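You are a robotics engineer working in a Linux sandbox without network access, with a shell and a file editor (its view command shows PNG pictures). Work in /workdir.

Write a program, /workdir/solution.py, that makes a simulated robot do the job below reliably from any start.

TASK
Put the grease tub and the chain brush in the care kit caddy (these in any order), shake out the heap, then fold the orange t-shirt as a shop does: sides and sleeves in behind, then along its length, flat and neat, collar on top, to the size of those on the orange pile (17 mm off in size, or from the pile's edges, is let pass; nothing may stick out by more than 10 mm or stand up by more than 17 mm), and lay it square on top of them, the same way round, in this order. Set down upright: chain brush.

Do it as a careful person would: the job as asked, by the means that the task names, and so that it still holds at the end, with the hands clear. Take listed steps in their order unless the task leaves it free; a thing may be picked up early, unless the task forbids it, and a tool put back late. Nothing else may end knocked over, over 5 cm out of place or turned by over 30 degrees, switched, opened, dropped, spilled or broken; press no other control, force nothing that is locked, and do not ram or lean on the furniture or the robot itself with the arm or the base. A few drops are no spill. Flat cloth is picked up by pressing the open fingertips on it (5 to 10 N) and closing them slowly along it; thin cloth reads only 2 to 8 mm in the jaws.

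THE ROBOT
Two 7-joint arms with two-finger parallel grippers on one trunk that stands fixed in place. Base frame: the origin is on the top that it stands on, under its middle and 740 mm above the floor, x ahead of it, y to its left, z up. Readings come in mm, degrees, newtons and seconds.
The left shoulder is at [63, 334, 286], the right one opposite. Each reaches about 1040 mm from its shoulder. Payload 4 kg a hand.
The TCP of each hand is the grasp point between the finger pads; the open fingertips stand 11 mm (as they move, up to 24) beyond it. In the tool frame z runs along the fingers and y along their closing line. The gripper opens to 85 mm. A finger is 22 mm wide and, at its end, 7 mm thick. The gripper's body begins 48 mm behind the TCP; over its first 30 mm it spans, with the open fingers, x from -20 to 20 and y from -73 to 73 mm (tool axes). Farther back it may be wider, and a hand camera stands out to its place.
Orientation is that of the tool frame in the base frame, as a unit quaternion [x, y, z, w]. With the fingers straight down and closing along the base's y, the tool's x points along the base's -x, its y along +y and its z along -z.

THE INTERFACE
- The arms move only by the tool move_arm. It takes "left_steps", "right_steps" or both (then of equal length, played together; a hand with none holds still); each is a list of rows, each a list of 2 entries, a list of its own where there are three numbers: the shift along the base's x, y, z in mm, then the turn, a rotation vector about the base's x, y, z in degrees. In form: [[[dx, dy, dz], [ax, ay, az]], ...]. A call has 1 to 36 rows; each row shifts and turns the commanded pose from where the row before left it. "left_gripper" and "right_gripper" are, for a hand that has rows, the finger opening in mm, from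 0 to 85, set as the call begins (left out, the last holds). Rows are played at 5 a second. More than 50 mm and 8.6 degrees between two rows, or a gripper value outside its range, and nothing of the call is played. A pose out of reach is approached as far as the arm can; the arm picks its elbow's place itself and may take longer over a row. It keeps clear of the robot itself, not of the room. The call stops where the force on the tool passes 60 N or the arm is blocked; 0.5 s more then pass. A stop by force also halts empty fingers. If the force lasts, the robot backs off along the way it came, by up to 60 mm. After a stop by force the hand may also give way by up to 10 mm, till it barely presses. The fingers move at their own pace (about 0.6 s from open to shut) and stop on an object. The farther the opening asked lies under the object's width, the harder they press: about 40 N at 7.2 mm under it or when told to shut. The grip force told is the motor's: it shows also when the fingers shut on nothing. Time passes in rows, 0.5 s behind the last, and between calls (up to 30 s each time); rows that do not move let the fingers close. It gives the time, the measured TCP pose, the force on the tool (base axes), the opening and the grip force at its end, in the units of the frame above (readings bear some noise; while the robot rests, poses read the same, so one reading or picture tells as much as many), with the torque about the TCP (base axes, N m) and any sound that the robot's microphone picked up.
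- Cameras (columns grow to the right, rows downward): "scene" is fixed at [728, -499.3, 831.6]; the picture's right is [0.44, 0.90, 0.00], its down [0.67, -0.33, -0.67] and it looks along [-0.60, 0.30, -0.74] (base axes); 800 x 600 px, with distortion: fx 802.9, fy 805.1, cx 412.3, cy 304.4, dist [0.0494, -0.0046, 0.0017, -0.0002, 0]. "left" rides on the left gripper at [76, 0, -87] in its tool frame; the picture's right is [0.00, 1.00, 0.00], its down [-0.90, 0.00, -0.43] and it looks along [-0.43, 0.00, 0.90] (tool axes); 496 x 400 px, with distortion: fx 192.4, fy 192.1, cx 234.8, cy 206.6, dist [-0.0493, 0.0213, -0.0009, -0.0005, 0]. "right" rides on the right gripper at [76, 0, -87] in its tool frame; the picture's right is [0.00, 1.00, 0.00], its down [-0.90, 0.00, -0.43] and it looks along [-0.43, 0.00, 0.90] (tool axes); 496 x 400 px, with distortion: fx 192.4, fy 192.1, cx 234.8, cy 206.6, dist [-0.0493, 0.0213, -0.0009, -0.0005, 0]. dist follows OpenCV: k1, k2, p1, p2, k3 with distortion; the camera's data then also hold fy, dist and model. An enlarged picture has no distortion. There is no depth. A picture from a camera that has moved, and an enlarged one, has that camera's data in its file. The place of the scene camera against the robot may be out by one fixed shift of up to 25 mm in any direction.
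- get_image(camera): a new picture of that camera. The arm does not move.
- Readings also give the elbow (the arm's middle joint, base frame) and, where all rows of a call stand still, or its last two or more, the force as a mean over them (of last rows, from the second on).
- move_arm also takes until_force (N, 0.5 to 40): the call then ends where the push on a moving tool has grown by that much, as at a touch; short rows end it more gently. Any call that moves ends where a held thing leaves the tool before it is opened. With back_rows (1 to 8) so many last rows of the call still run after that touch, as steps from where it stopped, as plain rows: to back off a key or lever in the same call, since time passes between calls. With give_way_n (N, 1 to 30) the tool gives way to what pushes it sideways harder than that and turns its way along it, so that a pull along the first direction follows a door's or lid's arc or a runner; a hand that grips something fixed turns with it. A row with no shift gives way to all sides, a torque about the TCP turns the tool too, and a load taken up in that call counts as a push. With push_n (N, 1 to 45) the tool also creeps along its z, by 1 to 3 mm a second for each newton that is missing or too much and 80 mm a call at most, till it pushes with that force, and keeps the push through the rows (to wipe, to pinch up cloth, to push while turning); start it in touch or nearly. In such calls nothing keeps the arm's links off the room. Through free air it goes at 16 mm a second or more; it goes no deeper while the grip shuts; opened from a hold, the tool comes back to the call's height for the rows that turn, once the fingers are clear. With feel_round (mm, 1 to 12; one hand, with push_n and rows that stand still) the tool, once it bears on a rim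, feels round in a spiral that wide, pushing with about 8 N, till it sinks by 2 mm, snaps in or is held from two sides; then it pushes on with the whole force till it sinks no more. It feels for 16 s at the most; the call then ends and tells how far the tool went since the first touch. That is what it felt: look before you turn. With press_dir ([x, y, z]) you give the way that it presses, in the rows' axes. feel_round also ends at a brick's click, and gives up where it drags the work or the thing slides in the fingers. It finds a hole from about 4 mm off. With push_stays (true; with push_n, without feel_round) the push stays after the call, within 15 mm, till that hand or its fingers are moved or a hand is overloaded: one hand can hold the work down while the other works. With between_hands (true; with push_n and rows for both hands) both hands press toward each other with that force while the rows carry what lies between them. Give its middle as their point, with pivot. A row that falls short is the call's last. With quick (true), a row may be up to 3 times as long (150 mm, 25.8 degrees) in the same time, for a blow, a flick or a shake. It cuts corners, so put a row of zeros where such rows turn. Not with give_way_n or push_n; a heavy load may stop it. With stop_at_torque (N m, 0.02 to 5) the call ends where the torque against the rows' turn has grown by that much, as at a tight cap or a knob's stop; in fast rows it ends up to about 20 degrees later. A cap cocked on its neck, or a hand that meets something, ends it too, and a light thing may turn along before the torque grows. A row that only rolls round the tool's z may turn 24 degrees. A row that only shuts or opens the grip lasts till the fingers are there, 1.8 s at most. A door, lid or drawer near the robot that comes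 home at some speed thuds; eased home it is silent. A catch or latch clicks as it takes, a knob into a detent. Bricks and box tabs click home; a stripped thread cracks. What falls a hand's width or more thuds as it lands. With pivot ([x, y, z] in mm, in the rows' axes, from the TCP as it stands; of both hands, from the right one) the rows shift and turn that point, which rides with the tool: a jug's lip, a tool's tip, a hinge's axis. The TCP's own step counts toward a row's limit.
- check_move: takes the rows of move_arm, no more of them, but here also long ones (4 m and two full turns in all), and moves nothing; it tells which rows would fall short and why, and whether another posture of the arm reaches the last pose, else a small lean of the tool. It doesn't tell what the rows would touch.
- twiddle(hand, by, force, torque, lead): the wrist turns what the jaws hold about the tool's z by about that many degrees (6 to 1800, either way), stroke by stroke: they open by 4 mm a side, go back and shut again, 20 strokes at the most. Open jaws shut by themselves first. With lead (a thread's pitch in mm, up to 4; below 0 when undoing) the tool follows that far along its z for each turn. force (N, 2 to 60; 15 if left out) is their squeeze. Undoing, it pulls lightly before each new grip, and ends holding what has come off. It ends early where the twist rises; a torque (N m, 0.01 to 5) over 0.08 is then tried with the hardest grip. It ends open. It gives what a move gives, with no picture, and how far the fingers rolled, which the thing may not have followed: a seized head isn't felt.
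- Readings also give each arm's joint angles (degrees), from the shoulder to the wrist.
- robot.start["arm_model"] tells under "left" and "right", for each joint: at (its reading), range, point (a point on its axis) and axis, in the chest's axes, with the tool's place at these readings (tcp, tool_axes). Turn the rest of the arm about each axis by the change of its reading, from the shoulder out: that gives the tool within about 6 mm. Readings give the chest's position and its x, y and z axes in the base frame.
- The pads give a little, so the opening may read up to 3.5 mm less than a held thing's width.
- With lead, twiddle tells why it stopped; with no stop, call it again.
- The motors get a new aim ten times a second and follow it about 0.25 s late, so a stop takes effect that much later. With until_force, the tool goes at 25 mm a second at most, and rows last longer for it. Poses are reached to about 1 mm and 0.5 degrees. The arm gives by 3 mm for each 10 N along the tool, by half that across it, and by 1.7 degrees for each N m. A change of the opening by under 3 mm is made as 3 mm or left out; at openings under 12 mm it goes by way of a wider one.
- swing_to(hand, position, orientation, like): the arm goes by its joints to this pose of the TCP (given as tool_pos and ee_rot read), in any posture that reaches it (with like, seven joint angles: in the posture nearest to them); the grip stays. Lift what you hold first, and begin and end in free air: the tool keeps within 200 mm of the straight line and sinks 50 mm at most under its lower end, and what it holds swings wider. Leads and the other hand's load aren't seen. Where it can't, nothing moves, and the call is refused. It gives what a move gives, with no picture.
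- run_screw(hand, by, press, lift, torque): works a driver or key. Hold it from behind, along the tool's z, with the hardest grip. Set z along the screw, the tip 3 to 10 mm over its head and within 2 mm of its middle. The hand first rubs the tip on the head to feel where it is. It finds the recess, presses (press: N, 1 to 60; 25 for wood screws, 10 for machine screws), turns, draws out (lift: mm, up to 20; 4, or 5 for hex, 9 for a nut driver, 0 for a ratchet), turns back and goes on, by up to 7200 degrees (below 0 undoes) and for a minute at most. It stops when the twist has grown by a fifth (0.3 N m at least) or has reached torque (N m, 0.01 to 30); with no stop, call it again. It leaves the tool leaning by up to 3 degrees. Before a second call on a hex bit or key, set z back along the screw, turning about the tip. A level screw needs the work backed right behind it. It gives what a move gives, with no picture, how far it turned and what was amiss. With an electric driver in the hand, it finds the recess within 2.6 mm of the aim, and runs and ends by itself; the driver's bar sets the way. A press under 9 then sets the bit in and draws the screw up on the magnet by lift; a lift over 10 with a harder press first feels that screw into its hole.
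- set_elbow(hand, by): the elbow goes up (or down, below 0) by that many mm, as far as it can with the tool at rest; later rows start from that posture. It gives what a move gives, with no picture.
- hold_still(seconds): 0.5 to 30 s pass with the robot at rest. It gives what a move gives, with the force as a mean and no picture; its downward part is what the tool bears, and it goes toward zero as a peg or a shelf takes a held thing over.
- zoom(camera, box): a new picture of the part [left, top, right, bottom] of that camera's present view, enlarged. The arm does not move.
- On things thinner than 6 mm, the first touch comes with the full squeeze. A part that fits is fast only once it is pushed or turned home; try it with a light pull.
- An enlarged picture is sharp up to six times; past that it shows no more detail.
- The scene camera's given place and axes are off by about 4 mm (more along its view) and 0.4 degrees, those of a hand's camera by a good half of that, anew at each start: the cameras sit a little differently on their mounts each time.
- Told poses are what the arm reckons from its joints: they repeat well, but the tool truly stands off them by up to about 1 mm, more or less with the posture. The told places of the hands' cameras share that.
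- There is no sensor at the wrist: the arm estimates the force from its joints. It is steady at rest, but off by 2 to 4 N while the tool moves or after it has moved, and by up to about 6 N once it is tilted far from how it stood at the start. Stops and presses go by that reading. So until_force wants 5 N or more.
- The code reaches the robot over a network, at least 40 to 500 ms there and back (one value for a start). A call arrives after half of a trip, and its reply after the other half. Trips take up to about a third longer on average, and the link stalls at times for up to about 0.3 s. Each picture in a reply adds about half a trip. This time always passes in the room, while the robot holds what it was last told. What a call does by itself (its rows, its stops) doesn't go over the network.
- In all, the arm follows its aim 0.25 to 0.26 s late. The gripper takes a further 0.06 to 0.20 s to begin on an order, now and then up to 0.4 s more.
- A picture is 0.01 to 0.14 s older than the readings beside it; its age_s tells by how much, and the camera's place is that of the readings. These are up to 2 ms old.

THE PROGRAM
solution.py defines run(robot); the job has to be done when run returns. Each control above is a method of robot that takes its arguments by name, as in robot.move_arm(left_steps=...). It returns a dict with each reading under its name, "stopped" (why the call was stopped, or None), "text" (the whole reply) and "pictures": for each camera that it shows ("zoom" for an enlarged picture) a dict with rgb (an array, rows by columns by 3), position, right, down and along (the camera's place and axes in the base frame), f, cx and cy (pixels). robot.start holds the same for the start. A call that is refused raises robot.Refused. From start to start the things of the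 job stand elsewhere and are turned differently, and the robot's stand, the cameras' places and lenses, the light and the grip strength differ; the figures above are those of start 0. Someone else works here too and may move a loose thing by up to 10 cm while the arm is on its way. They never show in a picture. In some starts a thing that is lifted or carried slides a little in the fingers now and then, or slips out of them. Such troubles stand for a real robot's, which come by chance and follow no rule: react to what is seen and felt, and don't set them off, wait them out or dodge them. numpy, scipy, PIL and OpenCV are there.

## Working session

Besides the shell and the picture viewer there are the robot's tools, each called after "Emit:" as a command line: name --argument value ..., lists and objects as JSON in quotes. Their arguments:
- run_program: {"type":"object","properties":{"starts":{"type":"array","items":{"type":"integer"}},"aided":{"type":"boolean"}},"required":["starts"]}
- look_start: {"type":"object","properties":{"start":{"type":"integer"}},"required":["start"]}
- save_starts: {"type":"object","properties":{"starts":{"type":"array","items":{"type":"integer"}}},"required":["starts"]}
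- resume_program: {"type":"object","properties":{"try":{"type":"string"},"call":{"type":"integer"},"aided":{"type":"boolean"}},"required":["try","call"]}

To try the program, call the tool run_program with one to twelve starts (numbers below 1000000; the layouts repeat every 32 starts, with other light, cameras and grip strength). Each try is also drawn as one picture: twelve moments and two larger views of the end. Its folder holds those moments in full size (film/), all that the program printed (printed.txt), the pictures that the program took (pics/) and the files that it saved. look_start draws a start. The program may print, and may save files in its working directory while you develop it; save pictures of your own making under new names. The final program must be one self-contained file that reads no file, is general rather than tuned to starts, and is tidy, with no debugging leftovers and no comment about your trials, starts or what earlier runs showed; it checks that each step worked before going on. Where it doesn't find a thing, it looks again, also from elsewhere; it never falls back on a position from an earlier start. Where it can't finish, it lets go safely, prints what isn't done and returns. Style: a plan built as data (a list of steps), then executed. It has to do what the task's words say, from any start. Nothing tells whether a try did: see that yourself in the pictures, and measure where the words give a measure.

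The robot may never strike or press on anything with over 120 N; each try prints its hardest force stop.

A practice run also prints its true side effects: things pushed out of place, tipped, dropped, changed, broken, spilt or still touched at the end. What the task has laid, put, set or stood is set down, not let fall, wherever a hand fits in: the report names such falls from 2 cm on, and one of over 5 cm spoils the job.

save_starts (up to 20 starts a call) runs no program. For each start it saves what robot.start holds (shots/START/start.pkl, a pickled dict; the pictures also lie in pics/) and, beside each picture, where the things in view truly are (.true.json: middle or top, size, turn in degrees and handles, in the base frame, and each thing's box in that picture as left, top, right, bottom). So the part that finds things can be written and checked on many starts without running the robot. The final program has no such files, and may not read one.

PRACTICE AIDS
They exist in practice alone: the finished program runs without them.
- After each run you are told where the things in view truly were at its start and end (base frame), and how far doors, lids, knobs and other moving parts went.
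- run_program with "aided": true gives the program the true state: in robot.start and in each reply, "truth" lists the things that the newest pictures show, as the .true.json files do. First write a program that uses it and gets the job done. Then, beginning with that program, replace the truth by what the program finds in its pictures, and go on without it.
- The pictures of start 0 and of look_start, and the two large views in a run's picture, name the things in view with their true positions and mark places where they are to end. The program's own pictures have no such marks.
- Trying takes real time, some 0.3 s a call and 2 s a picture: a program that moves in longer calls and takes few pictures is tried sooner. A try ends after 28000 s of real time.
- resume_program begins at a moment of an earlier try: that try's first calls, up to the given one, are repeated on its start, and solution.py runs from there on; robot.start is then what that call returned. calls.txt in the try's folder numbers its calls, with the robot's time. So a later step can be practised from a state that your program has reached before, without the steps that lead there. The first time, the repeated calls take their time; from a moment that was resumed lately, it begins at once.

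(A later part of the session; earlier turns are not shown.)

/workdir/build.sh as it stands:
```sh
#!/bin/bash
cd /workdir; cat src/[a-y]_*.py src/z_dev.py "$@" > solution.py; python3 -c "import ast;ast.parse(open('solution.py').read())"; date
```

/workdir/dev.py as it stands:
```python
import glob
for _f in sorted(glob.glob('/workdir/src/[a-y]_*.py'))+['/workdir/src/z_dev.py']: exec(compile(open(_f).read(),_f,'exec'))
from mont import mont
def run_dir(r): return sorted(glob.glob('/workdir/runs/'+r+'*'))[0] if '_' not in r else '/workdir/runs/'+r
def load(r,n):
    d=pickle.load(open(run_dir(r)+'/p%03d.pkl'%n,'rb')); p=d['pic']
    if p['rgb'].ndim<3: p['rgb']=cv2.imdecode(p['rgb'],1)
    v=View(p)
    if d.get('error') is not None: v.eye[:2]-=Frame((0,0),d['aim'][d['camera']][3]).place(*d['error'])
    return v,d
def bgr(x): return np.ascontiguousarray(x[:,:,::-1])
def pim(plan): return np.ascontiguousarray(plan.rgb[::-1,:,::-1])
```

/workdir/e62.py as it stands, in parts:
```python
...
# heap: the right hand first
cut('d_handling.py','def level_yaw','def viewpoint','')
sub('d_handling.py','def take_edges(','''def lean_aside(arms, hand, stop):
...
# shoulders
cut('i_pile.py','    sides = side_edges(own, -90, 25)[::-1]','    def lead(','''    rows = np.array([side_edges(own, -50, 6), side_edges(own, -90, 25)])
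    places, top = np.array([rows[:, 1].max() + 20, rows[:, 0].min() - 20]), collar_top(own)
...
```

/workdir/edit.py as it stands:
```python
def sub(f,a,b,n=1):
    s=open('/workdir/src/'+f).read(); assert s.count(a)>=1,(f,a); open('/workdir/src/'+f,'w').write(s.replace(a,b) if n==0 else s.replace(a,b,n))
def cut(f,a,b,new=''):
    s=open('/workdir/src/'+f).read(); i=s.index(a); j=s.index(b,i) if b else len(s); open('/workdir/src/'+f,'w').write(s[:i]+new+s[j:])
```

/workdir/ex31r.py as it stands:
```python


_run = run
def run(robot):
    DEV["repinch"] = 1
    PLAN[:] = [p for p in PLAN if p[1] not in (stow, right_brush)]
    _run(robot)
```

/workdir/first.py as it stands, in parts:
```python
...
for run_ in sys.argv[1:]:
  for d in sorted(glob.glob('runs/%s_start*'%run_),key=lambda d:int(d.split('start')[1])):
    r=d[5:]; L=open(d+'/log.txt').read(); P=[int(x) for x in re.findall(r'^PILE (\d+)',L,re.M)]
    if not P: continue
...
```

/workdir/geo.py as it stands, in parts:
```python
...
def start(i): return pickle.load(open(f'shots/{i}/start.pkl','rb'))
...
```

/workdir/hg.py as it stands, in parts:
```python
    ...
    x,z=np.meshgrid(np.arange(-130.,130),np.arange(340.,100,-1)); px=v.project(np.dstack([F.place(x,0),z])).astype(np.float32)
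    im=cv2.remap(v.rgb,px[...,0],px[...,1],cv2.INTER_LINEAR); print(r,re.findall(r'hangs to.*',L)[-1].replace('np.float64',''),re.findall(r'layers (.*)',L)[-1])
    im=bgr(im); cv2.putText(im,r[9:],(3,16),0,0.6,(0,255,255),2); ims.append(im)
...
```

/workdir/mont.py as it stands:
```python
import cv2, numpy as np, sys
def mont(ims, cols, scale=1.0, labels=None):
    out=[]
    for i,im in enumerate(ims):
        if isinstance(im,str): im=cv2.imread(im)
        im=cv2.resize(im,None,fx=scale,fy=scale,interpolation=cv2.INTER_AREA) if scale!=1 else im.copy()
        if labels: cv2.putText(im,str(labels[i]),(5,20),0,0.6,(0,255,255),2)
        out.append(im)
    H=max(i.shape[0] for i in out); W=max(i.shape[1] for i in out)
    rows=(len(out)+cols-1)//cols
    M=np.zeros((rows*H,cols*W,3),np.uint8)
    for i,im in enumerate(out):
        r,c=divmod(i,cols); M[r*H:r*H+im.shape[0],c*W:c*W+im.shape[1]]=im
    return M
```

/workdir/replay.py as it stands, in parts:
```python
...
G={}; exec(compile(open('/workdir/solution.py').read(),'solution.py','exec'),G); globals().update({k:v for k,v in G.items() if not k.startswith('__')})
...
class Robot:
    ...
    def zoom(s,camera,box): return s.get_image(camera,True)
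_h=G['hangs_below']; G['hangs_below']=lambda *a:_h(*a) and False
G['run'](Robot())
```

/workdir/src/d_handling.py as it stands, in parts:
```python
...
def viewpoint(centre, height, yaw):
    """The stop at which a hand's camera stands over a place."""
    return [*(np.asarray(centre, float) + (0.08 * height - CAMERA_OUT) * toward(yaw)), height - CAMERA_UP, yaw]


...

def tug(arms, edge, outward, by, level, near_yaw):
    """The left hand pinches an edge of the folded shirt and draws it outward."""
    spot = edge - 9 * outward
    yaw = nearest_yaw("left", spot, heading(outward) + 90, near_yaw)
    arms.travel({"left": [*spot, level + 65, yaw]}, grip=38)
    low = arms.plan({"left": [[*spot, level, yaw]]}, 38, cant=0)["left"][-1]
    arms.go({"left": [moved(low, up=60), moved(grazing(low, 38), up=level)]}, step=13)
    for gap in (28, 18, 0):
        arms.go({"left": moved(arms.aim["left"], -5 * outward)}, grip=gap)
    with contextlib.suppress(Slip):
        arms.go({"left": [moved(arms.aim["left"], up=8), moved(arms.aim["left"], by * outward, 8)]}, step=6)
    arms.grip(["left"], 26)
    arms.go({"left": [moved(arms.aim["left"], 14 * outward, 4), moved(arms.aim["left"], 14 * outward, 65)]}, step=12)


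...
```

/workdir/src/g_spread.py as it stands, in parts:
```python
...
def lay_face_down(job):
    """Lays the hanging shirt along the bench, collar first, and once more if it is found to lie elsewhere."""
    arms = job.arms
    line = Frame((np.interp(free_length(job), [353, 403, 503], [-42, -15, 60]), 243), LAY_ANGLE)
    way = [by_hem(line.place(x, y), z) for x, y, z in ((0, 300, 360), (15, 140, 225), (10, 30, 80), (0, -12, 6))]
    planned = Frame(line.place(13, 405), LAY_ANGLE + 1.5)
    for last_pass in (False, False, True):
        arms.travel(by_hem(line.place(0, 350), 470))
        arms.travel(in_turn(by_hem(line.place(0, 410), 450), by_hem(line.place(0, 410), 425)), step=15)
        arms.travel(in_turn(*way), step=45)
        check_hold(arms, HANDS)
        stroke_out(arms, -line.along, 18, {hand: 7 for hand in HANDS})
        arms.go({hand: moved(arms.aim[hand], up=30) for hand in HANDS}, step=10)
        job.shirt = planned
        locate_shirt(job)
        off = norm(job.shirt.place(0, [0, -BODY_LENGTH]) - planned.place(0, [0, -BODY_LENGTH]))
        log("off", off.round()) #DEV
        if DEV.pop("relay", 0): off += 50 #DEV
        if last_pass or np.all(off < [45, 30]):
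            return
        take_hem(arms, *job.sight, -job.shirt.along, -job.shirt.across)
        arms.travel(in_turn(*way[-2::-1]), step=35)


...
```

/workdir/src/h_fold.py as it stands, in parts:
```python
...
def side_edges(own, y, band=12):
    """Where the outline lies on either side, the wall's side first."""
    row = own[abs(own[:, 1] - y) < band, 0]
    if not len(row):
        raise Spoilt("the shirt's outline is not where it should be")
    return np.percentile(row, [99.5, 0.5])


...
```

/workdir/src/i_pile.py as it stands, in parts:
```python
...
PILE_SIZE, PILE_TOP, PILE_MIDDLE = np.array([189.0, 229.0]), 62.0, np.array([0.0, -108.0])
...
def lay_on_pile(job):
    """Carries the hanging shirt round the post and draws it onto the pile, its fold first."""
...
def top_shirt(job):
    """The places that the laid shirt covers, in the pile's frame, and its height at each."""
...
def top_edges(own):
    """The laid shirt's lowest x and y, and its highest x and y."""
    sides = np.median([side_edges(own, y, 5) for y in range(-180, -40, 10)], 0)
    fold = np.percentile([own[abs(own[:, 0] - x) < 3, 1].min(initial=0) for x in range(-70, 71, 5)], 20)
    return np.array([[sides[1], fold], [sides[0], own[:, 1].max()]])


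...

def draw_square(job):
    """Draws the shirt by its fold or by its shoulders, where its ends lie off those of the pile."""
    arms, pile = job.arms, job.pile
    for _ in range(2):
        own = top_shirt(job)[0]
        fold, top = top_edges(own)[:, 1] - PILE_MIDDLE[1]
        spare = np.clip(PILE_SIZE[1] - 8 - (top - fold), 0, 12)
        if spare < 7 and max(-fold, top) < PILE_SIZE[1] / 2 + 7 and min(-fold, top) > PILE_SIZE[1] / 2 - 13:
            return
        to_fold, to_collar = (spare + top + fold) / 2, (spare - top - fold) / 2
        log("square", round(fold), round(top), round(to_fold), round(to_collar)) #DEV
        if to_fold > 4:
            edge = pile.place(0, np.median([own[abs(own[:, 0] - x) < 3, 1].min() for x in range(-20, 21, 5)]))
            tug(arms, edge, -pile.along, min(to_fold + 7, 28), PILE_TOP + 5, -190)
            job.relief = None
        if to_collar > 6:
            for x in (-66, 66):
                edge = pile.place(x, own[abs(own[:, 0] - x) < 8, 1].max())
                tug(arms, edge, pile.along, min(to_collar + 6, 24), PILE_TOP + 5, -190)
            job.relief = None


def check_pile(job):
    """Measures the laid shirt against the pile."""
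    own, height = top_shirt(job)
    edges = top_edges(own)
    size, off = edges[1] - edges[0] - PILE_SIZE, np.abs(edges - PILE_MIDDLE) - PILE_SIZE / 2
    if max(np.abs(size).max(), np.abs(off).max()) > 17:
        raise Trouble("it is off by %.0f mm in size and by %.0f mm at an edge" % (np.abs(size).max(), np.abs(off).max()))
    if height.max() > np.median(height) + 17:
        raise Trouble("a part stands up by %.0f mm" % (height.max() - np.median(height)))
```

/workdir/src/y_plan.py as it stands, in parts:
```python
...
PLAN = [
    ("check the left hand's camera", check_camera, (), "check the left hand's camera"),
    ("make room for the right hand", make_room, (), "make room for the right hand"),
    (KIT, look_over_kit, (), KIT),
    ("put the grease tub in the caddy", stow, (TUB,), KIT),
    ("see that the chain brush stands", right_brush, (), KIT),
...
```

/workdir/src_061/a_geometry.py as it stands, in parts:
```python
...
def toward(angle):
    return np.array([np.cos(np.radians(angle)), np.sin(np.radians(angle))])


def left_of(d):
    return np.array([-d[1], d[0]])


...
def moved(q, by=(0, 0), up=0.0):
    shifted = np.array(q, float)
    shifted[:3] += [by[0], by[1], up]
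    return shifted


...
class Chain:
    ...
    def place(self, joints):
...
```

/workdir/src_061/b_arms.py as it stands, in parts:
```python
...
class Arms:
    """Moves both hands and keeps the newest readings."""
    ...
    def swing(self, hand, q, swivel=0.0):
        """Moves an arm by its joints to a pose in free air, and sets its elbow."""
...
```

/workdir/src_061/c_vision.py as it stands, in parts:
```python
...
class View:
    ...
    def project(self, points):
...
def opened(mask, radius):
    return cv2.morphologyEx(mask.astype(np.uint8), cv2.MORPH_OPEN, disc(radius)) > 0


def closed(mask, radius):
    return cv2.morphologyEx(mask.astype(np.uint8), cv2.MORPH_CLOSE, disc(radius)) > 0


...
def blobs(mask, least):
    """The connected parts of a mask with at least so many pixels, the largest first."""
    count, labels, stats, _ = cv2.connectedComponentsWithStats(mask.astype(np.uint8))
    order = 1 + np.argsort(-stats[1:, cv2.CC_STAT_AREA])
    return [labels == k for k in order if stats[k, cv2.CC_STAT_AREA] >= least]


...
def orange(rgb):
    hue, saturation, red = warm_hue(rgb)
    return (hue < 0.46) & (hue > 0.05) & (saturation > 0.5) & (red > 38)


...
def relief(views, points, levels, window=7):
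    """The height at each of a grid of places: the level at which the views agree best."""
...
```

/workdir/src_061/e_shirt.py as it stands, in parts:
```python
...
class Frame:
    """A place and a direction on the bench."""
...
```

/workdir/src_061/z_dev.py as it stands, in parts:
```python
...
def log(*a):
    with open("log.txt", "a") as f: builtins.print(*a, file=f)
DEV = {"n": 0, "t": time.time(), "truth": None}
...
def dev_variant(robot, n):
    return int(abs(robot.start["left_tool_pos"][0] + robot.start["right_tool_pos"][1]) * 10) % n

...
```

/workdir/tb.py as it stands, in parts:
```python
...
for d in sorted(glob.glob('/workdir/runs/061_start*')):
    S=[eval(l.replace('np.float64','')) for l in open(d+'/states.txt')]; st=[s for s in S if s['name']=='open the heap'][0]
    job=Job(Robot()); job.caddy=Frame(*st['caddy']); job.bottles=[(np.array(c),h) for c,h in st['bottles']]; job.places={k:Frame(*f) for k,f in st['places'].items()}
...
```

View /workdir/v/a.png

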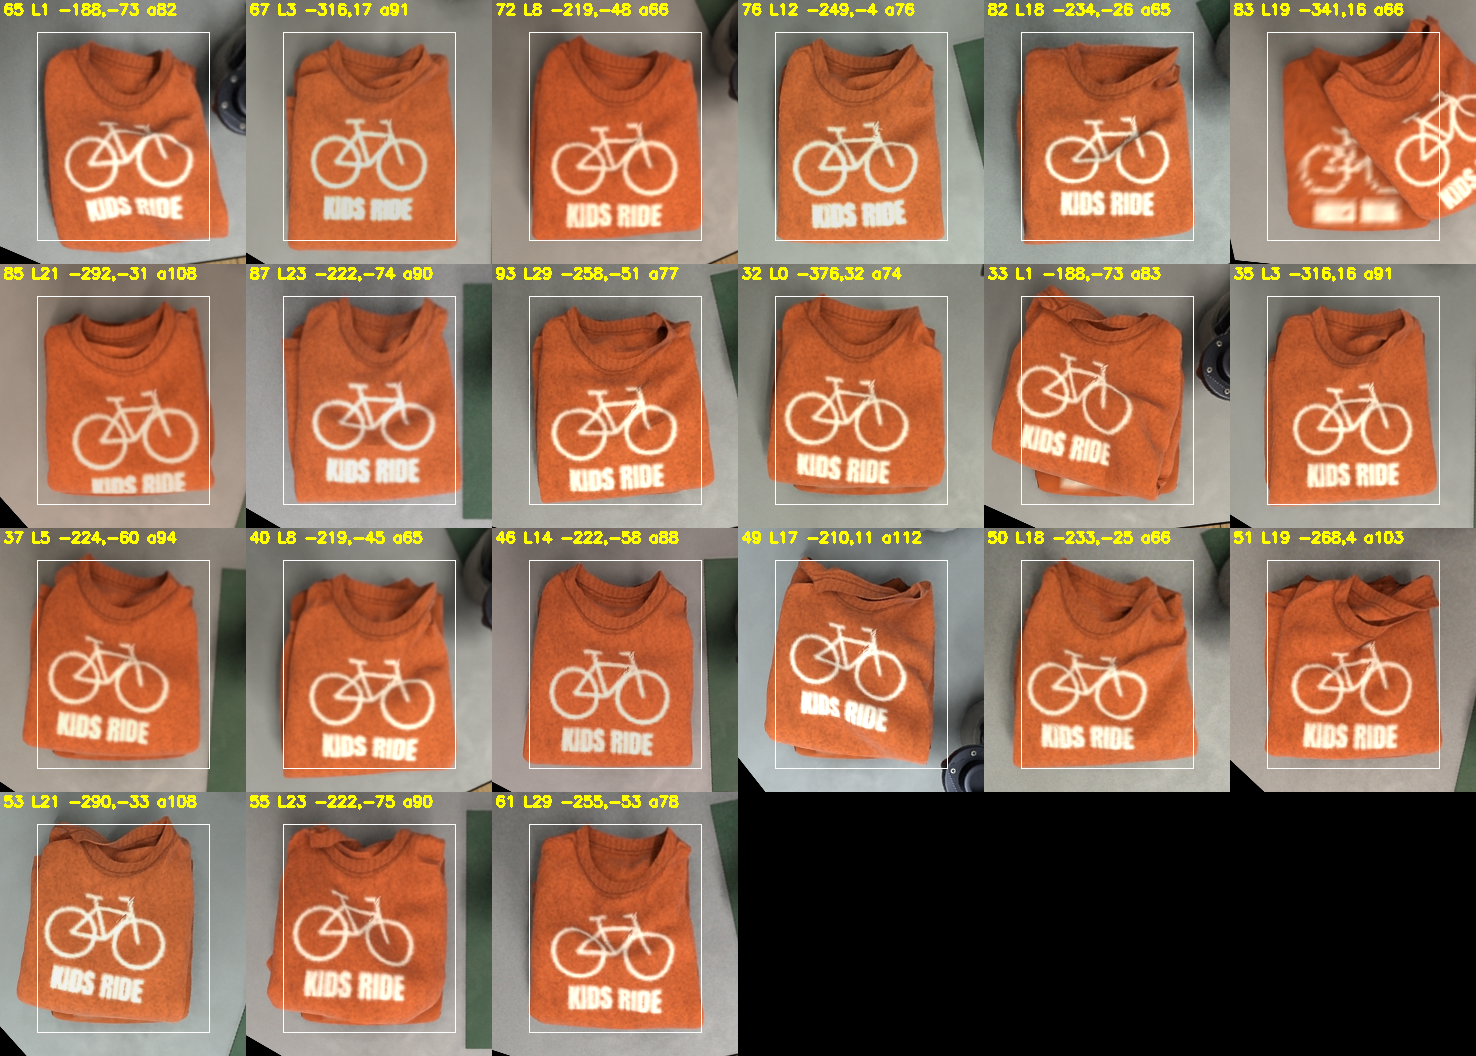

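```bash
cd /workdir && cat > sk.py <<'E'
"sk.py RUN..: sideways place of the laid shirt at fold and shoulders, slope of its fold (first and last view)"
from dev import *
import sys,re
def measure(r,n,pile):
    views=[load(r,n+k)[0] for k in (0,2,4)]
    x,y=np.meshgrid(np.arange(-135,135.0),np.arange(-255,40.0))
    height=ndimage.gaussian_filter(relief(views,pile.place(x,y),PILE_TOP+np.arange(-4,62,1.5))-PILE_TOP,3)
    px=views[0].project(np.dstack([pile.place(x,y),PILE_TOP+np.maximum(height,8)])).astype(np.float32)
    colour=closed(orange(cv2.remap(views[0].rgb,px[...,0],px[...,1],cv2.INTER_LINEAR)),12)
    raised=height>np.where((y>-58)&(abs(x)<45),2,11)
    m=blobs(opened(ndimage.binary_fill_holes(ndimage.binary_fill_holes(colour)&raised),4),20000)[0]
    own=np.stack([x,y],-1)[m]; fold=top_edges(own)[0,1]
    lo=np.array([side_edges(own,fold+k,5) for k in (40,55,70)]).mean(0); hi=np.array([side_edges(own,k,5) for k in (-75,-60,-45)]).mean(0)
    f=[np.median([own[abs(own[:,0]-lo.mean()-s-k)<3,1].min() for k in (-10,0,10)]) for s in (55,-55)]
    return 'lo %4.0f (w%3.0f) hi %4.0f (w%3.0f) fold %4.0f %4.0f'%(lo.mean(),np.ptp(lo),hi.mean(),np.ptp(hi),f[0]+108,f[1]+108)
for run_ in sys.argv[1:]:
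  for d in sorted(glob.glob('runs/%s_start*'%run_),key=lambda d:int(d.split('start')[1])):
    r=d[5:]; L=open(d+'/log.txt').read(); P=[int(x) for x in re.findall(r'^PILE (\d+)',L,re.M)]
    if not P: continue
    pile=Frame(*[eval(l.replace('np.float64','')) for l in open(d+'/states.txt')][-1]['pile'])
    try: print(r[1:3],r[9:],re.findall(r'layers (.*)',L)[-1],measure(r,P[0],pile),'->',measure(r,P[-1],pile))
    except Exception as e: print(r,e)
E
time python3 sk.py 060 061 062
```

```text
60 0 8.4 8.0 lo    8 (w172) hi    3 (w174) fold  -91  -96 -> lo    6 (w174) hi   -1 (w178) fold -100 -102
60 6 7.2 6.0 lo   -2 (w181) hi    2 (w176) fold  -99  -91 -> lo   -1 (w179) hi    3 (w177) fold -110 -105
60 14 7.9 4.3 lo    0 (w187) hi   -2 (w178) fold  -93  -94 -> lo    4 (w186) hi   -5 (w182) fold -103 -103
60 16 7.5 7.2 lo    8 (w182) hi    0 (w178) fold  -95  -89 -> lo    9 (w181) hi   -2 (w182) fold  -76 -104
60 21 6.6 6.6 lo  -15 (w181) hi   -2 (w183) fold -121 -117 -> lo  -32 (w161) hi  -16 (w174) fold -101 -100
60 23 4.8 8.8 lo   -5 (w166) hi   -4 (w163) fold -100 -103 -> lo   -6 (w162) hi   -7 (w166) fold -100 -106
60 25 6.3 6.6 lo    2 (w188) hi   -2 (w184) fold -100  -95 -> lo    1 (w189) hi   -6 (w177) fold  -92 -100
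60 26 6.8 8.4 lo    5 (w179) hi    2 (w176) fold  -95  -98 -> lo    4 (w174) hi    0 (w178) fold -102 -104
60 30 4.6 8.7 lo   -5 (w180) hi   -0 (w176) fold  -98  -98 -> lo  -17 (w179) hi  -15 (w177) fold -103  -98
61 65 4.7 7.4 lo  -14 (w176) hi   -3 (w165) fold -122 -112 -> lo  -13 (w186) hi   -4 (w173) fold -124 -117
61 67 6.4 6.7 lo   -4 (w180) hi    2 (w167) fold -120 -118 -> lo   -4 (w180) hi    3 (w166) fold -120 -119
61 72 7.1 7.6 lo   -0 (w182) hi    0 (w180) fold -108 -103 -> lo   -0 (w183) hi   -2 (w185) fold -111 -105
61 76 7.3 7.3 lo    0 (w179) hi    3 (w169) fold -110 -109 -> lo   -1 (w180) hi    0 (w177) fold -110 -109
61 82 6.8 8.1 lo   -0 (w185) hi    5 (w176) fold -114 -111 -> lo    0 (w186) hi    2 (w182) fold -117 -112
61 83 4.8 7.2 lo   -3 (w151) hi   -3 (w149) fold  -98  -78 -> lo   -1 (w141) hi    5 (w134) fold  -98  -72
61 85 4.1 7.1 lo   -6 (w181) hi   -4 (w171) fold  -96  -93 -> lo   -7 (w177) hi   -2 (w175) fold -106 -103
61 87 6.5 8.0 lo   -7 (w184) hi    2 (w179) fold -110 -104 -> lo   -6 (w182) hi    3 (w182) fold -111 -105
61 93 4.7 7.3 lo   -7 (w187) hi   -0 (w177) fold -107 -101 -> lo   -7 (w188) hi   -1 (w183) fold -107  -95
62 32 7.2 6.7 lo    6 (w187) hi    2 (w174) fold  -97  -99 -> lo    5 (w188) hi   -1 (w176) fold  -98 -100
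62 33 8.1 7.5 lo   25 (w208) hi   11 (w191) fold  -71  -98 -> lo   20 (w199) hi    5 (w184) fold  -85 -126
62 35 6.8 7.6 lo    2 (w183) hi    4 (w160) fold -111 -102 -> lo    1 (w183) hi    5 (w162) fold -110 -101
62 37 7.1 8.3 lo    6 (w188) hi    7 (w183) fold  -88  -86 -> lo    7 (w187) hi    3 (w179) fold -106 -110
62 40 5.9 8.6 lo    3 (w185) hi    3 (w168) fold -116 -112 -> lo    3 (w186) hi    3 (w171) fold -120 -117
62 46 8.4 7.6 lo    8 (w178) hi    2 (w157) fold -104 -107 -> lo    6 (w180) hi   -0 (w166) fold -110 -115
62 49 6.8 7.7 lo   16 (w177) hi   12 (w160) fold  -86 -100 -> lo   14 (w180) hi   -0 (w174) fold -102 -121
62 50 8.3 6.4 lo    5 (w194) hi    1 (w173) fold -112 -103 -> lo    4 (w194) hi   -0 (w179) fold -114 -112
62 51 5.9 7.3 lo   -2 (w184) hi    2 (w183) fold  -99 -100 -> lo   -3 (w188) hi   -1 (w187) fold  -98  -95
62 53 8.0 7.6 lo   21 (w179) hi    7 (w172) fold  -89 -101 -> lo   20 (w182) hi    1 (w179) fold -102 -120
62 55 7.6 6.5 lo   14 (w186) hi    8 (w180) fold -101 -103 -> lo   14 (w188) hi    6 (w178) fold -105 -114
62 61 6.8 8.4 lo   -2 (w184) hi    2 (w162) fold -104 -106 -> lo   -2 (w183) hi    3 (w169) fold -105 -108
real	1m22.048s
user	1m20.626s
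sys	0m1.364s
```

```bash
cd /workdir && cp -r src src_062 && python3 - <<'E'
from edit import *
sub('d_handling.py','''def tug(arms, edge, outward, by, level, near_yaw):
    """The left hand pinches an edge of the folded shirt and draws it outward."""''','''def tug(arms, edge, outward, by, level, near_yaw, aside=(0, 0)):
    """The left hand pinches an edge of the folded shirt and draws it outward, and aside."""''')
sub('d_handling.py','''moved(arms.aim["left"], by * outward, 8)]}, step=6)''','''moved(arms.aim["left"], by * outward + aside, 8)]}, step=6)''')
cut('i_pile.py','def draw_square(job):','def check_pile','''def fold_at(own, x):
    return np.median([own[abs(own[:, 0] - x - k) < 3, 1].min(initial=0) for k in range(-15, 16, 5)])


def draw_square(job):
    """Draws the shirt by its fold or by its shoulders, where it lies askew or its ends lie off those of the pile."""
    arms, pile = job.arms, job.pile
    for _ in range(3):
        own = top_shirt(job)[0]
        fold, top = top_edges(own)[:, 1]
        aside = np.mean([side_edges(own, fold + y, 5) for y in (40, 55, 70)])
        slant = fold_at(own, aside + 55) - fold_at(own, aside - 55)
        askew, spare = abs(aside) > 9 or abs(slant) > 14, np.clip(PILE_SIZE[1] - 8 - (top - fold), 0, 12)
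        beyond = np.array([PILE_MIDDLE[1] - fold, top - PILE_MIDDLE[1]]) - PILE_SIZE[1] / 2
        if not askew and spare < 7 and beyond.max() < 7 and beyond.min() > -13:
            return
        to_fold, to_collar = (spare + np.array([1, -1]) * (beyond[1] - beyond[0])) / 2
        log("square", beyond.round(), "to", round(to_fold), round(to_collar), "aside", round(aside), "slant", round(slant)) #DEV
        if askew or to_fold > 4:
            x = aside + np.clip(2.5 * slant, -50, 50)
            by = np.clip(to_fold + 0.7 * (fold_at(own, x) - fold) + 7, 6, 32)
            tug(arms, pile.place(x, fold_at(own, x)), -pile.along, by, PILE_TOP + 5, -190, np.clip(-aside, -25, 25) * pile.across)
        else:
            for x in (-66, 66):
                edge = pile.place(x, own[abs(own[:, 0] - x) < 8, 1].max())
                tug(arms, edge, pile.along, min(to_collar + 6, 24), PILE_TOP + 5, -190)
        job.relief = None


''')
E
sed -n '/^def draw_square/,/^def check_pile/p' src/i_pile.py | tail -8; grep -n "class Frame" -A22 src/c_vision.py | head -30; sed -n 1,200p src/c_vision.py | sed -n '/^def relief/,/^$/p' | head -20
```

```text
        else:
            for x in (-66, 66):
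                edge = pile.place(x, own[abs(own[:, 0] - x) < 8, 1].max())
                tug(arms, edge, pile.along, min(to_collar + 6, 24), PILE_TOP + 5, -190)
        job.relief = None


def check_pile(job):
def relief(views, points, levels, window=7):
    """The height at each of a grid of places: the level at which the views agree best."""
    def grain(view, z):
        pixels = view.project(np.dstack([points, np.full(points.shape[:2], z)])).astype(np.float32)
        grey = np.log(cv2.remap(view.rgb, pixels[..., 0], pixels[..., 1], cv2.INTER_LINEAR).sum(2) + 30.0)
        detail = ndimage.gaussian_filter(grey, 0.8) - ndimage.gaussian_filter(grey, 3.5)
        return detail / np.sqrt(ndimage.gaussian_filter(detail ** 2, window / 2) + 1e-6)
```

```bash
cd /workdir && python3 - <<'E'
from edit import *
sub('i_pile.py','''    for _ in range(3):
        own = top_shirt(job)[0]''','''    for last_pass in (False, False, True):
        own = top_shirt(job)[0]''')
sub('i_pile.py','''        if not askew and spare < 7 and beyond.max() < 7 and beyond.min() > -13:''','''        if not askew and (last_pass or spare < 7 and beyond.max() < 7 and beyond.min() > -13):''')
sub('i_pile.py','''np.clip(-aside, -25, 25) * pile.across)
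        else:
''','''np.clip(-aside, -25, 25) * pile.across)
            job.relief = None
        if to_collar > 6 and not askew:
''')
sub('i_pile.py','''min(to_collar + 6, 24), PILE_TOP + 5, -190)
        job.relief = None''','''min(to_collar + 6, 24), PILE_TOP + 5, -190)
            job.relief = None''')
E
./build.sh; cat dev.py | head -30; ls piles.pkl; head -c 900 piles_true.py
```

```text
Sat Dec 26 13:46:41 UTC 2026
import glob
for _f in sorted(glob.glob('/workdir/src/[a-y]_*.py'))+['/workdir/src/z_dev.py']: exec(compile(open(_f).read(),_f,'exec'))
from mont import mont
def run_dir(r): return sorted(glob.glob('/workdir/runs/'+r+'*'))[0] if '_' not in r else '/workdir/runs/'+r
def load(r,n):
    d=pickle.load(open(run_dir(r)+'/p%03d.pkl'%n,'rb')); p=d['pic']
    if p['rgb'].ndim<3: p['rgb']=cv2.imdecode(p['rgb'],1)
    v=View(p)
    if d.get('error') is not None: v.eye[:2]-=Frame((0,0),d['aim'][d['camera']][3]).place(*d['error'])
    return v,d
def bgr(x): return np.ascontiguousarray(x[:,:,::-1])
def pim(plan): return np.ascontiguousarray(plan.rgb[::-1,:,::-1])
piles.pkl
from dev import *
PILES={s:Frame(p[:2],p[2]) for s,p in {1:(-174,32,81.8),17: (-250.0, 108.0, 113.3), 2: (-208.0, 129.0, 66.5), 4: (-253.0, 23.0, 92.4), 9: (-290.0, 106.0, 74.7), 0: (-348.0, 137.0, 74.6), 13: (-251.0, 54.0, 76.1), 14: (-222.0, 45.0, 89.0), 18: (-190.0, 70.0, 65.5), 20: (-306.0, 100.0, 101.6), 8: (-174.0, 49.0, 65.8)}.items()}
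```

```bash
cd /workdir && cat src/f_kit.py | sed -n 1,301p
```

```text
# ---------------------------------------------------------------------------------------------
# Finding the care kit
# ---------------------------------------------------------------------------------------------
CADDY_SIZE, CADDY_RIM, TRAY_OFFSET, TRAY_HALF, TRAY_FLOOR = (180.0, 268.0), 22.0, -44.0, 85.0, 4.0
BENCH_EDGE = -250.0


def balanced(plan):
    """The plan's colours as shares of the bench top's grey."""
    rgb = cv2.GaussianBlur(plan.rgb, (0, 0), 0.8).astype(np.float32) + 1
    plain = rgb[plan.seen & (rgb.min(2) > 0.7 * rgb.max(2)) & (rgb[..., 1] < 1.09 * rgb.mean(2))]
    level = plain.sum(1)
    low, high = np.percentile(level, [70, 92])
    return rgb / np.median(plain[(level >= low) & (level <= high)], 0)


def seen_at(plan, image, offset):
    """What each place of a plan finds in an image, so far away from itself."""
    shift = np.column_stack([np.eye(2), -np.asarray(offset) / plan.scale])
    return cv2.warpAffine(image, shift, image.shape[::-1], borderMode=cv2.BORDER_REPLICATE)


def summit(plan, score):
    peak = plan.grid.reshape(-1, 2)[np.argmax(score)]
    return plan.grid[(score >= 0.9 * score.max()) & (norm(plan.grid - peak) < 8)].mean(0)


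def boxes(plan, mask, least):
    """Middle, direction of the long side, width and length of each patch."""
    for part in blobs(mask & plan.seen & (plan.grid[..., 1] > BENCH_EDGE), least):
        centre, (a, b), angle = cv2.minAreaRect(plan.grid[part].astype(np.float32))
        yield Frame(centre, (angle + 90 * (b > a)) % 180), min(a, b), max(a, b), part


def best_box(plan, mask, size, tolerance):
    found = [(np.hypot(width - size[0], length - size[1]), frame)
             for frame, width, length, _ in boxes(plan, mask, 0.4 * size[0] * size[1])]
    misfit, frame = min(found, key=lambda item: item[0], default=(np.inf, None))
    return frame if misfit < tolerance else None


def find_caddy(view, low, high):
    """The caddy: a box of its size that is darker than the bench on all four sides."""
    plan = view.plan(low, high, CADDY_RIM, 2)
    grey = np.log(cv2.GaussianBlur(plan.rgb, (0, 0), 0.7).max(2) + 10.0).astype(np.float32)
    best, found = 0.08, None
    for angle in range(60, 121, 3):
        sides = []
        for turn, reach, length in ((0, *CADDY_SIZE[::-1]), (90, *CADDY_SIZE), (180, *CADDY_SIZE[::-1]), (270, *CADDY_SIZE)):
            out = toward(angle + turn)
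            step = np.clip(seen_at(plan, grey, 6 * out) - seen_at(plan, grey, -4 * out), -0.2, 0.5)
            sides.append(np.mean([seen_at(plan, step, reach / 2 * out + share * length * left_of(out))
                                  for share in np.linspace(-0.45, 0.45, 10)], 0))
        score = (np.min(sides, 0) + np.mean(sides, 0)) / 2 * (np.min(sides, 0) > 0.04)
        if score.max() > best:
            best, found = score.max(), Frame(summit(plan, score), angle)
    log("caddy", round(best, 2)) #DEV
    return found


def find_brush(view, low, high, z=35.0):
    """The brush's wooden back."""
    plan = view.plan(low, high, z)
    colour = balanced(plan)
    r, g, b = cv2.split(colour)
    hue = (g - b) / np.maximum(r - b, 0.01)
    wood = opened((r - b > 0.22 * r) & (r > 0.35) & (hue > 0.3) & (hue < 0.74), 3)
    for part in blobs(wood, 500):
        wood[part] = r[part] > 0.82 * np.percentile(r[part], 70)
    return best_box(plan, opened(wood, 2), (20, 60), 16)


def find_toppled_brush(view, low, high):
    """The brush as it lies on its side; the frame's x runs from its dark bristles to its back."""
    back = find_brush(view, low, high, 12.0)
    if back is None:
        return None
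    plan = view.plan(low, high, 18.0)
    x, y = np.meshgrid(np.arange(14, 25), np.arange(-22, 23))
    left, right = (np.median(plan.sample(plan.rgb.max(2), back.place(side * x, y))) for side in (1, -1))
    turned = Frame(back.origin, back.angle + 180 * (left < right))
    return Frame(turned.place(-11, 0), turned.angle) if min(left, right) < 0.8 * max(left, right) else None


def find_tub(view, low, high, z=38.0):
    """The tub's lid: a round white patch that is brighter than all round it."""
    plan = view.plan(low, high, z)
    colour = balanced(plan)
    white = cv2.GaussianBlur(closed_grey(colour.min(2), 3), (0, 0), 0.8)
    steps = [np.clip(seen_at(plan, white, 17 * toward(angle)) - seen_at(plan, white, 23.5 * toward(angle)), -0.1, 0.25)
             for angle in range(0, 360, 15)]
    roundness = (np.mean(steps, 0) + np.percentile(steps, 25, axis=0)) / 2
    lettered = cv2.blur(np.clip(colour[..., 0] - colour[..., 1:].max(2), 0, 0.15), (21, 21)) > 0.004
    score = roundness * (1 + lettered) * (cv2.erode(white, disc(14)) > 0.8) * plan.seen * (plan.grid[..., 1] > BENCH_EDGE)
    DEV["tub"] = (score.max(), score[norm(plan.grid - summit(plan, score)) > 25].max()) #DEV
    return Frame(summit(plan, score), 90) if score.max() > 0.15 else None


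def find_bottles(view, low, high):
    """Middles and heights of the green and blue bottles and their caps."""
    plan = view.plan(low, high, 20)
    r, g, b = cv2.split(balanced(plan))
    strong = np.maximum(g, b)
    vivid = opened((strong - r > 0.5 * strong) & (strong - r > 0.17) | (strong - r > 0.24), 2)
    for _, width, length, part in boxes(plan, closed(vivid, 3), 80):
        if length < 90:
            tall = width > 25
            seen = view.project([*plan.grid[part].mean(0), plan.z])
            yield view.on_level(seen, 58 if tall else 18)[0], 98 if tall else 20


# ---------------------------------------------------------------------------------------------
# Putting things in the caddy
# ---------------------------------------------------------------------------------------------
KIT_AREA = ((220.0, BENCH_EDGE), (780.0, 200.0))
TUB = {"name": "grease tub", "find": find_tub, "size": (40, 40, 38), "turns": range(0, 360, 15), "levels": (12, 18, 24),
       "spot": (-30, 35)}
BRUSH = {"name": "chain brush", "find": find_brush, "size": (20, 60, 36), "turns": (0, 180), "levels": (12, 18, 24),
         "spot": (25, -30)}
TOPPLED_BRUSH = {**BRUSH, "find": find_toppled_brush, "size": (36, 60, 20), "levels": (10,)}


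def bottle_rods(centre, height):
    if height < 50:
        return [upright_rod(centre, height, 9)]
    return [upright_rod(centre, 0.7 * height, 17), upright_rod(centre, height, 6)]


def caddy_rods(caddy):
    corners = caddy.place(np.array([-1, 1, 1, -1, -1]) * (CADDY_SIZE[0] / 2 - 4), np.array([-1, -1, 1, 1, -1]) * (CADDY_SIZE[1] / 2 - 4))
    return [[*a, CADDY_RIM - 5, *b, CADDY_RIM - 5, 5] for a, b in zip(corners, corners[1:])]


def thing_rods(thing, frame):
    width, length, height = thing["size"]
    ends = frame.place(0, np.array([-1, 1]) * (length - width + 1) / 2)
    return [[*ends[0], z, *ends[1], z, width / 2 + 2] for z in (width / 2, height - width / 3)]


def look_over_kit(job):
    """Finds the caddy, the bottles and the things that belong in the caddy."""
    arms = job.arms
    for centre, height, yaw in (((490, -40), 470, 90), ((540, -60), 430, 60), ((450, -20), 500, 110)):
        arms.travel({"right": [moved(arms.aim["right"][:4], up=max(150 - arms.aim["right"][2], 0)), viewpoint(centre, height, yaw)]})
        arms.untwist("right")
        view = close_view(arms, "right", *KIT_AREA, CADDY_RIM)
        caddy = find_caddy(view, *KIT_AREA)
        bottles = list(find_bottles(view, *KIT_AREA))
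        places = {thing["name"]: thing["find"](view, *KIT_AREA) for thing in (TUB, BRUSH)}
        if caddy and all(places.values()):
            job.caddy, job.bottles, job.places = caddy, bottles, places
            return
    raise Trouble("the caddy, the tub or the brush is not in view")


def kit_rods(job, but=None):
    rods = caddy_rods(job.caddy) + [rod for bottle in job.bottles for rod in bottle_rods(*bottle)]
    return np.array(rods + [rod for thing in (TUB, BRUSH) if thing["name"] != but
                            for rod in thing_rods(thing, job.places[thing["name"]])])


def in_tray(job, frame):
    return np.all(np.abs(job.caddy.own(frame.origin) - [0, TRAY_OFFSET]) < TRAY_HALF - 15)


def backed_off(q, by):
    """The pose drawn back along the fingers."""
    back = np.array(q, float)
    back[..., :3] -= by * tool_axes(q)[..., 2]
    return back


def choose_grasp(arms, thing, frame, opening):
    """The clearest way to take a standing thing by its sides."""
    yaws = [in_range("right", frame.origin, frame.angle + turn) for turn in thing["turns"]]
    poses = np.vstack([with_leans([*frame.origin, z, yaw]) for yaw in yaws for z in thing["levels"]])
    sideways = np.abs(np.sum(poses[:, 4:] * left_of(toward(poses[:, 3])).T, 1))
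    cost = sum(arms.strain("right", backed_off(poses, by), opening, 0, arms.other_arm("right")) for by in (0, 30)) / 2
    cost += 3 * sideways + 0.8 * poses[:, 2] + 0.04 * np.abs(poses[:, 3] - arms.aim["right"][3])
    return poses[np.argmin(cost)]


def approach(arms, grasp, opening):
    """Brings the open right hand to a place straight behind a grasp."""
    above = backed_off(grasp, 170)
    arms.travel({"right": [[*arms.aim["right"][:3], above[3]], moved(above[:4], up=60)]}, grip=opening)
    arms.go({"right": above})
    arms.untwist("right")
    arms.go({"right": backed_off(grasp, 80)})


def hover_over(job, thing):
    """Brings the open hand over a thing, until a last look shows it still in place. Gives the grasp and what was seen."""
    arms, frame, opening = job.arms, job.places[thing["name"]], thing["size"][0] + 20
    for _ in range(4):
        grasp = choose_grasp(arms, thing, frame, opening)
        approach(arms, grasp, opening)
        area = frame.origin - 130, frame.origin + 130
        seen = thing["find"](arms.look("right"), *area)
        log("hover", thing["name"], grasp.round(), seen and (seen.origin - frame.origin).round(1)) #DEV
        if seen is None:
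            raise Trouble("the %s is no longer where it was seen" % thing["name"])
        shift, turn = seen.origin - frame.origin, wrap(2 * (seen.angle - frame.angle)) / 2
        if norm(shift) < 9 and abs(turn) < 10:
            return moved(grasp, shift), seen
        frame = seen
    raise Trouble("the %s does not stay in place" % thing["name"])


def carrying_height(job, thing, start, end):
    """How high a thing has to be lifted to pass over all that stands on its way."""
    way = np.linspace(start, end, 30)
    tops = [rod[5] + rod[6] for rod in kit_rods(job, thing["name"])
            if norm(way[:, None] - np.linspace(rod[:2], rod[3:5], 20)).min() < rod[6] + thing["size"][1] / 2 + 4]
    return max(tops + [CADDY_RIM]) + 12


def carry(job, thing, width, grasp, release):
    """Takes a thing with the right hand at one pose, and sets it down at another."""
    arms, opening = job.arms, job.arms.opening["right"]
    if arms.go({"right": [backed_off(grasp, 45), grasp]}, step=5, until_force=7):
        raise Trouble("the fingers met something on their way to the %s" % thing["name"])
    arms.grip(["right"], width - 7, rows=3)
    if abs(arms.gap("right") - width) > 5:
        raise Trouble("the %s is not in the jaws" % thing["name"])
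    height = carrying_height(job, thing, grasp[:2], release[:2])
    lifted, over = moved(grasp, up=height), moved(release, up=height - TRAY_FLOOR)
    arms.go({"right": [lifted, lifted, over, over]}, step=35)
    arms.go({"right": moved(release, up=-4)}, step=5, until_force=7)
    arms.grip(["right"], opening)
    arms.go({"right": backed_off(arms.aim["right"], 110)})


def stow(job, thing):
    """Stands a thing in the caddy's tray, and looks whether it is there."""
    if in_tray(job, job.places[thing["name"]]):
        return
    job.arms.things = kit_rods(job, thing["name"])
    grasp = hover_over(job, thing)[0]
    spot = job.caddy.place(thing["spot"][0], thing["spot"][1] + TRAY_OFFSET)
    carry(job, thing, thing["size"][0], grasp, moved(grasp, spot - grasp[:2], TRAY_FLOOR))
    look_over_kit(job)
    if not in_tray(job, job.places[thing["name"]]):
        raise Trouble("the %s is not in the caddy" % thing["name"])


def brush_stands(job):
    """Tells from two views how high the brush's back is. Of a toppled brush, the place is noted anew."""
    arms, centre = job.arms, job.places[BRUSH["name"]].origin
    area, level, views = (centre - 90, centre + 90), 22.0 + TRAY_FLOOR * in_tray(job, Frame(centre, 0)), []
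    for offset in (110, -50):
        arms.travel({"right": viewpoint((max(centre[0], 460), centre[1] + offset), 310, 90)})
        views.append(close_view(arms, "right", *area, level))
    seen = [find_brush(view, *area, level) for view in views]
    if not all(seen) or norm(seen[1].origin - seen[0].origin) > 15:
        raise Trouble("the chain brush is no longer where it was seen")
    base, shift = views[1].eye[:2] - views[0].eye[:2], seen[1].origin - seen[0].origin
    low = shift @ base / (base @ base) * (views[0].eye[2] - level) > -2.5
    log("brush below", round(shift @ base / (base @ base) * (views[0].eye[2] - level), 1), shift.round(1), find_toppled_brush(views[1], *area) is not None) #DEV
    toppled = low and find_toppled_brush(views[1], *area)
    if toppled:
        job.places[BRUSH["name"]] = toppled
    return not toppled


def righting_poses(job):
    """The clearest way to right the brush in the tray: how it should lie, where to take it by its ends with the hand
    tilted one way, and where to set it down with the hand tilted the other way."""
    arms, ways = job.arms, []
    for x, y in ((25, -30), (0, -35), (30, 0), (0, 0), (-20, -30), (20, 25)):
        for angle in range(0, 360, 15):
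            lying = Frame(job.caddy.place(x, y + TRAY_OFFSET), angle)
            for turn in (90, -90):
                yaw = in_range("right", lying.origin, angle + turn)
                ways.append((lying, np.array([*lying.place(4, 0), TRAY_FLOOR + 10, yaw, *(-45 * lying.across)]),
                             np.array([*lying.origin, TRAY_FLOOR + 22, yaw, *(45 * lying.across)])))
    takes, releases = (np.array([way[k] for way in ways]) for k in (1, 2))
    stages = [backed_off(poses, by) for poses in (takes, releases, takes * [1, 1, 1, 1, 0, 0]) for by in (0, 50, 150)]
    cost = sum(arms.strain("right", poses, 76, 0, arms.other_arm("right")) for poses in stages)
    log("righting cost", np.sort(cost)[:3].round() - 135, takes[np.argmin(cost)].round()) #DEV
    return ways[np.argmin(cost)]


def right_brush(job):
    """Stands the brush up if it has toppled: lays it the right way round in the tray, and turns it upright there."""
    arms = job.arms
    arms.things = kit_rods(job, BRUSH["name"])
    if brush_stands(job):
        return
    lying, take, release = righting_poses(job)
    grasp, seen = hover_over(job, TOPPLED_BRUSH)
    yaw = in_range("right", lying.origin, lying.angle + 180 * (abs(wrap(seen.angle - grasp[3])) > 90))
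    laid = np.array([*lying.origin, grasp[2] + TRAY_FLOOR, yaw, *Frame((0, 0), yaw).place(*Frame((0, 0), grasp[3]).own(grasp[4:]))])
    carry(job, TOPPLED_BRUSH, 36, grasp, laid)
    approach(arms, take, 76)
    carry(job, TOPPLED_BRUSH, 60, take, release)
    look_over_kit(job)
    if not brush_stands(job):
        raise Trouble("the chain brush still lies on its side")
```

```bash
cd /workdir && cat > tt.py <<'E'
import sys,os,glob,pickle,re
src=open('/workdir/replay.py').read()
sys.argv=['x','062_start33']; exec(src[:src.index("_h=G['hangs")])
piles={}
for f in sorted(glob.glob('/workdir/runs/0[56]*_start*/states.txt')):
    s=eval(open(f).readlines()[-1].replace('np.float64',''))
    if s['pile']: piles[int(f.split('start')[1].split('/')[0])%32]=Frame(*s['pile'])
print(len(piles))
for k,pile in sorted(piles.items()):
    out=[]
    for x,a in ((65,-20),(-65,20)):
        os.system('rm -f log.txt'); rb=Robot(); arms=Arms(rb)
        arms.swing('right',np.array([200,150,300,120,0,0.])); arms.swing('left',np.array([*viewpoint(pile.place(0,-112)+70*left_of(toward(-120)),410,-120),0,0]))
        tug(arms,pile.place(x,-205),-pile.along,25,67,-190,a*pile.across)
        L=open('log.txt').read(); q=re.findall(r'\[(-?\d+, -?\d+, -?\d+, -?\d+, -?\d+, -?\d+)\]',L)
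        out.append(q[-3].split(', ')[3:]+re.findall(r'TIGHT (.*)',L)[:3])
    print(k,pile.origin.round(),round(pile.angle),*out)
E
./build.sh; python3 tt.py 2>&1 | tr -d "'" | cut -c1-170
```

```text
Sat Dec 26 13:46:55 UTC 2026
30
Traceback (most recent call last):
  File "/workdir/tt.py", line 14, in <module>
    tug(arms,pile.place(x,-205),-pile.along,25,67,-190,a*pile.across)
    ~~~^^^^^^^^^^^^^^^^^^^^^^^^^^^^^^^^^^^^^^^^^^^^^^^^^^^^^^^^^^^^^^
  File "solution.py", line 777, in tug
    arms.go({"left": moved(arms.aim["left"], -5 * outward)}, grip=gap)
    ~~~~~~~^^^^^^^^^^^^^^^^^^^^^^^^^^^^^^^^^^^^^^^^^^^^^^^^^^^^^^^^^^^
  File "solution.py", line 468, in go
    reply = self.robot.move_arm(**call)
  File "<string>", line 26, in move_arm
  File "<string>", line 14, in step
IndexError: list index out of range
```

```bash
cd /workdir && sed -i "s/os.system('rm -f log.txt');/open('log.txt','w').write('== x call');/" tt.py && python3 tt.py 2>&1 | tr -d "'" | cut -c1-150
```

```text
30
0 [-347.  138.] 74 [-196, 0, 0] [-196, 0, 0]
1 [-174.   30.] 82 [-188, 0, 0, "{post: (-56, 0)}"] [-188, 8, 0, "{post: (-56, 0)}"]
2 [-208.  129.] 66 [-204, 0, 0] [-204, 0, 0]
3 [-318.  119.] 91 [-179, 0, 0] [-179, 0, 0]
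4 [-254.   26.] 93 [-177, 0, 0, "{post: (-7, 0)}"] [-177, 0, 0, "{post: (-7, 0)}"]
5 [-233.   39.] 93 [-177, 0, 0, "{post: (-23, 0)}"] [-177, 4, 0, "{post: (-23, 0)}"]
6 [-290.  146.] 100 [-170, 0, 0] [-170, 0, 0]
7 [-234.   46.] 77 [-193, 0, 0] [-193, 0, 0]
8 [-178.   49.] 66 [-204, 0, 0, "{post: (-14, 0)}"] [-204, 0, 0, "{post: (-14, 0)}"]
9 [-290.  107.] 75 [-195, 0, 0] [-195, 0, 0]
11 [-247.  129.] 77 [-193, 0, 0] [-193, 0, 0]
12 [-228.   97.] 77 [-193, 0, 0] [-193, 0, 0]
13 [-249.   60.] 76 [-194, 0, 0] [-194, 0, 0]
14 [-221.   44.] 89 [-181, 0, 0, "{post: (-24, 0)}"] [-181, 0, 0, "{post: (-24, 0)}"]
15 [-300.   75.] 90 [-180, 0, 0] [-180, 0, 0]
16 [-268.  120.] 81 [-189, 0, 0] [-189, 0, 0]
17 [-251.  111.] 113 [-157, 0, 0] [-157, 43, 12, "{post: (-2, 6)}", "{post: (6, 4)}"]
18 [-189.   73.] 65 [-205, 0, 0] [-205, 0, 0]
19 [-295.  109.] 103 [-167, 0, 0] [-167, 0, 0]
20 [-306.  101.] 102 [-168, 0, 0] [-168, 0, 0]
21 [-326.   67.] 108 [-162, 0, 0] [-162, 0, 0]
22 [-264.  117.] 69 [-201, 0, 0] [-201, 0, 0]
23 [-222.   31.] 90 [-180, 0, 0, "{post: (-31, 0)}"] [-180, 4, 0, "{post: (-31, 0)}"]
24 [-222.  101.] 71 [-199, 0, 0] [-199, 0, 0]
25 [-299.   70.] 91 [-179, 0, 0] [-179, 0, 0]
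26 [-328.   46.] 118 [-152, 0, 0] [-152, 0, 0]
27 [-172.   68.] 87 [-183, 0, 0, "{post: (-29, 0)}"] [-183, 18, 0, "{post: (-29, 0)}"]
29 [-234.   51.] 77 [-193, 0, 0] [-193, 0, 0]
30 [-307.   76.] 109 [-161, 0, 0] [-161, 0, 0]
31 [-277.   98.] 81 [-189, 0, 0] [-189, 0, 0]
```

```bash
cd /workdir && python3 - <<'E'
from edit import *
sub('i_pile.py','x = aside + np.clip(2.5 * slant, -50, 50)','x = np.clip(aside + 2.5 * slant, -52, 60)')
E
cat > ex33.py <<'E'


def dev_lay(job):
    pile = job.pile
    job.pile = Frame(pile.origin, pile.angle + DEV["skew"])
    try:
        lay_on_pile(job)
    finally:
        job.pile = pile


_run = run
def run(robot):
    v = dev_variant(robot, 6); DEV["repinch"] = v in (0, 3); DEV["skew"] = {1: 5.5, 4: -5.5, 5: 5.5}.get(v, 0); log("variant", v)
    i = [s[0] for s in PLAN].index("lay the shirt on the pile")
    PLAN[i] = (PLAN[i][0], dev_lay, (), None)
    _run(robot)
E
./build.sh ex31r.py; timeout 400 python3 replay.py 062_start33 | tail -3; grep -E "^square|TROUBLE" /tmp/rp/log.txt | head; ./build.sh ex33.py
python3 - <<'E'
import pickle
for k in range(32):
    s=pickle.load(open('/workdir/shots/%d/start.pkl'%k,'rb')); print(k,int(abs(s["left_tool_pos"][0]+s["right_tool_pos"][1])*10)%6,end='; ')
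E
```

```text
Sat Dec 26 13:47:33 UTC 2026
Could not get the shirt square and flat on the pile: it is off by 24 mm in size and by 38 mm at an edge.
Not done: get the shirt square and flat on the pile.
square [-8. 20.] to 14 -14 aside 19 slant 33
square [-8. 20.] to 14 -14 aside 19 slant 33
square [-8. 20.] to 14 -14 aside 19 slant 33
TROUBLE Trouble('it is off by 24 mm in size and by 38 mm at an edge') 
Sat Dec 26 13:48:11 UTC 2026
0 1; 1 0; 2 3; 3 1; 4 2; 5 5; 6 0; 7 3; 8 2; 9 5; 10 1; 11 4; 12 5; 13 5; 14 5; 15 1; 16 5; 17 5; 18 1; 19 4; 20 3; 21 1; 22 2; 23 2; 24 2; 25 2; 26 1; 27 5; 28 2; 29 2; 30 0; 31 3; 
```

```bash
cd /workdir && sed -i 's/{1: 5.5, 4: -5.5, 5: 5.5}/{1: -5.5, 4: -5.5, 5: 5.5}/' ex33.py && ./build.sh ex33.py
```

```text
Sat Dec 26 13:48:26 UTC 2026
```

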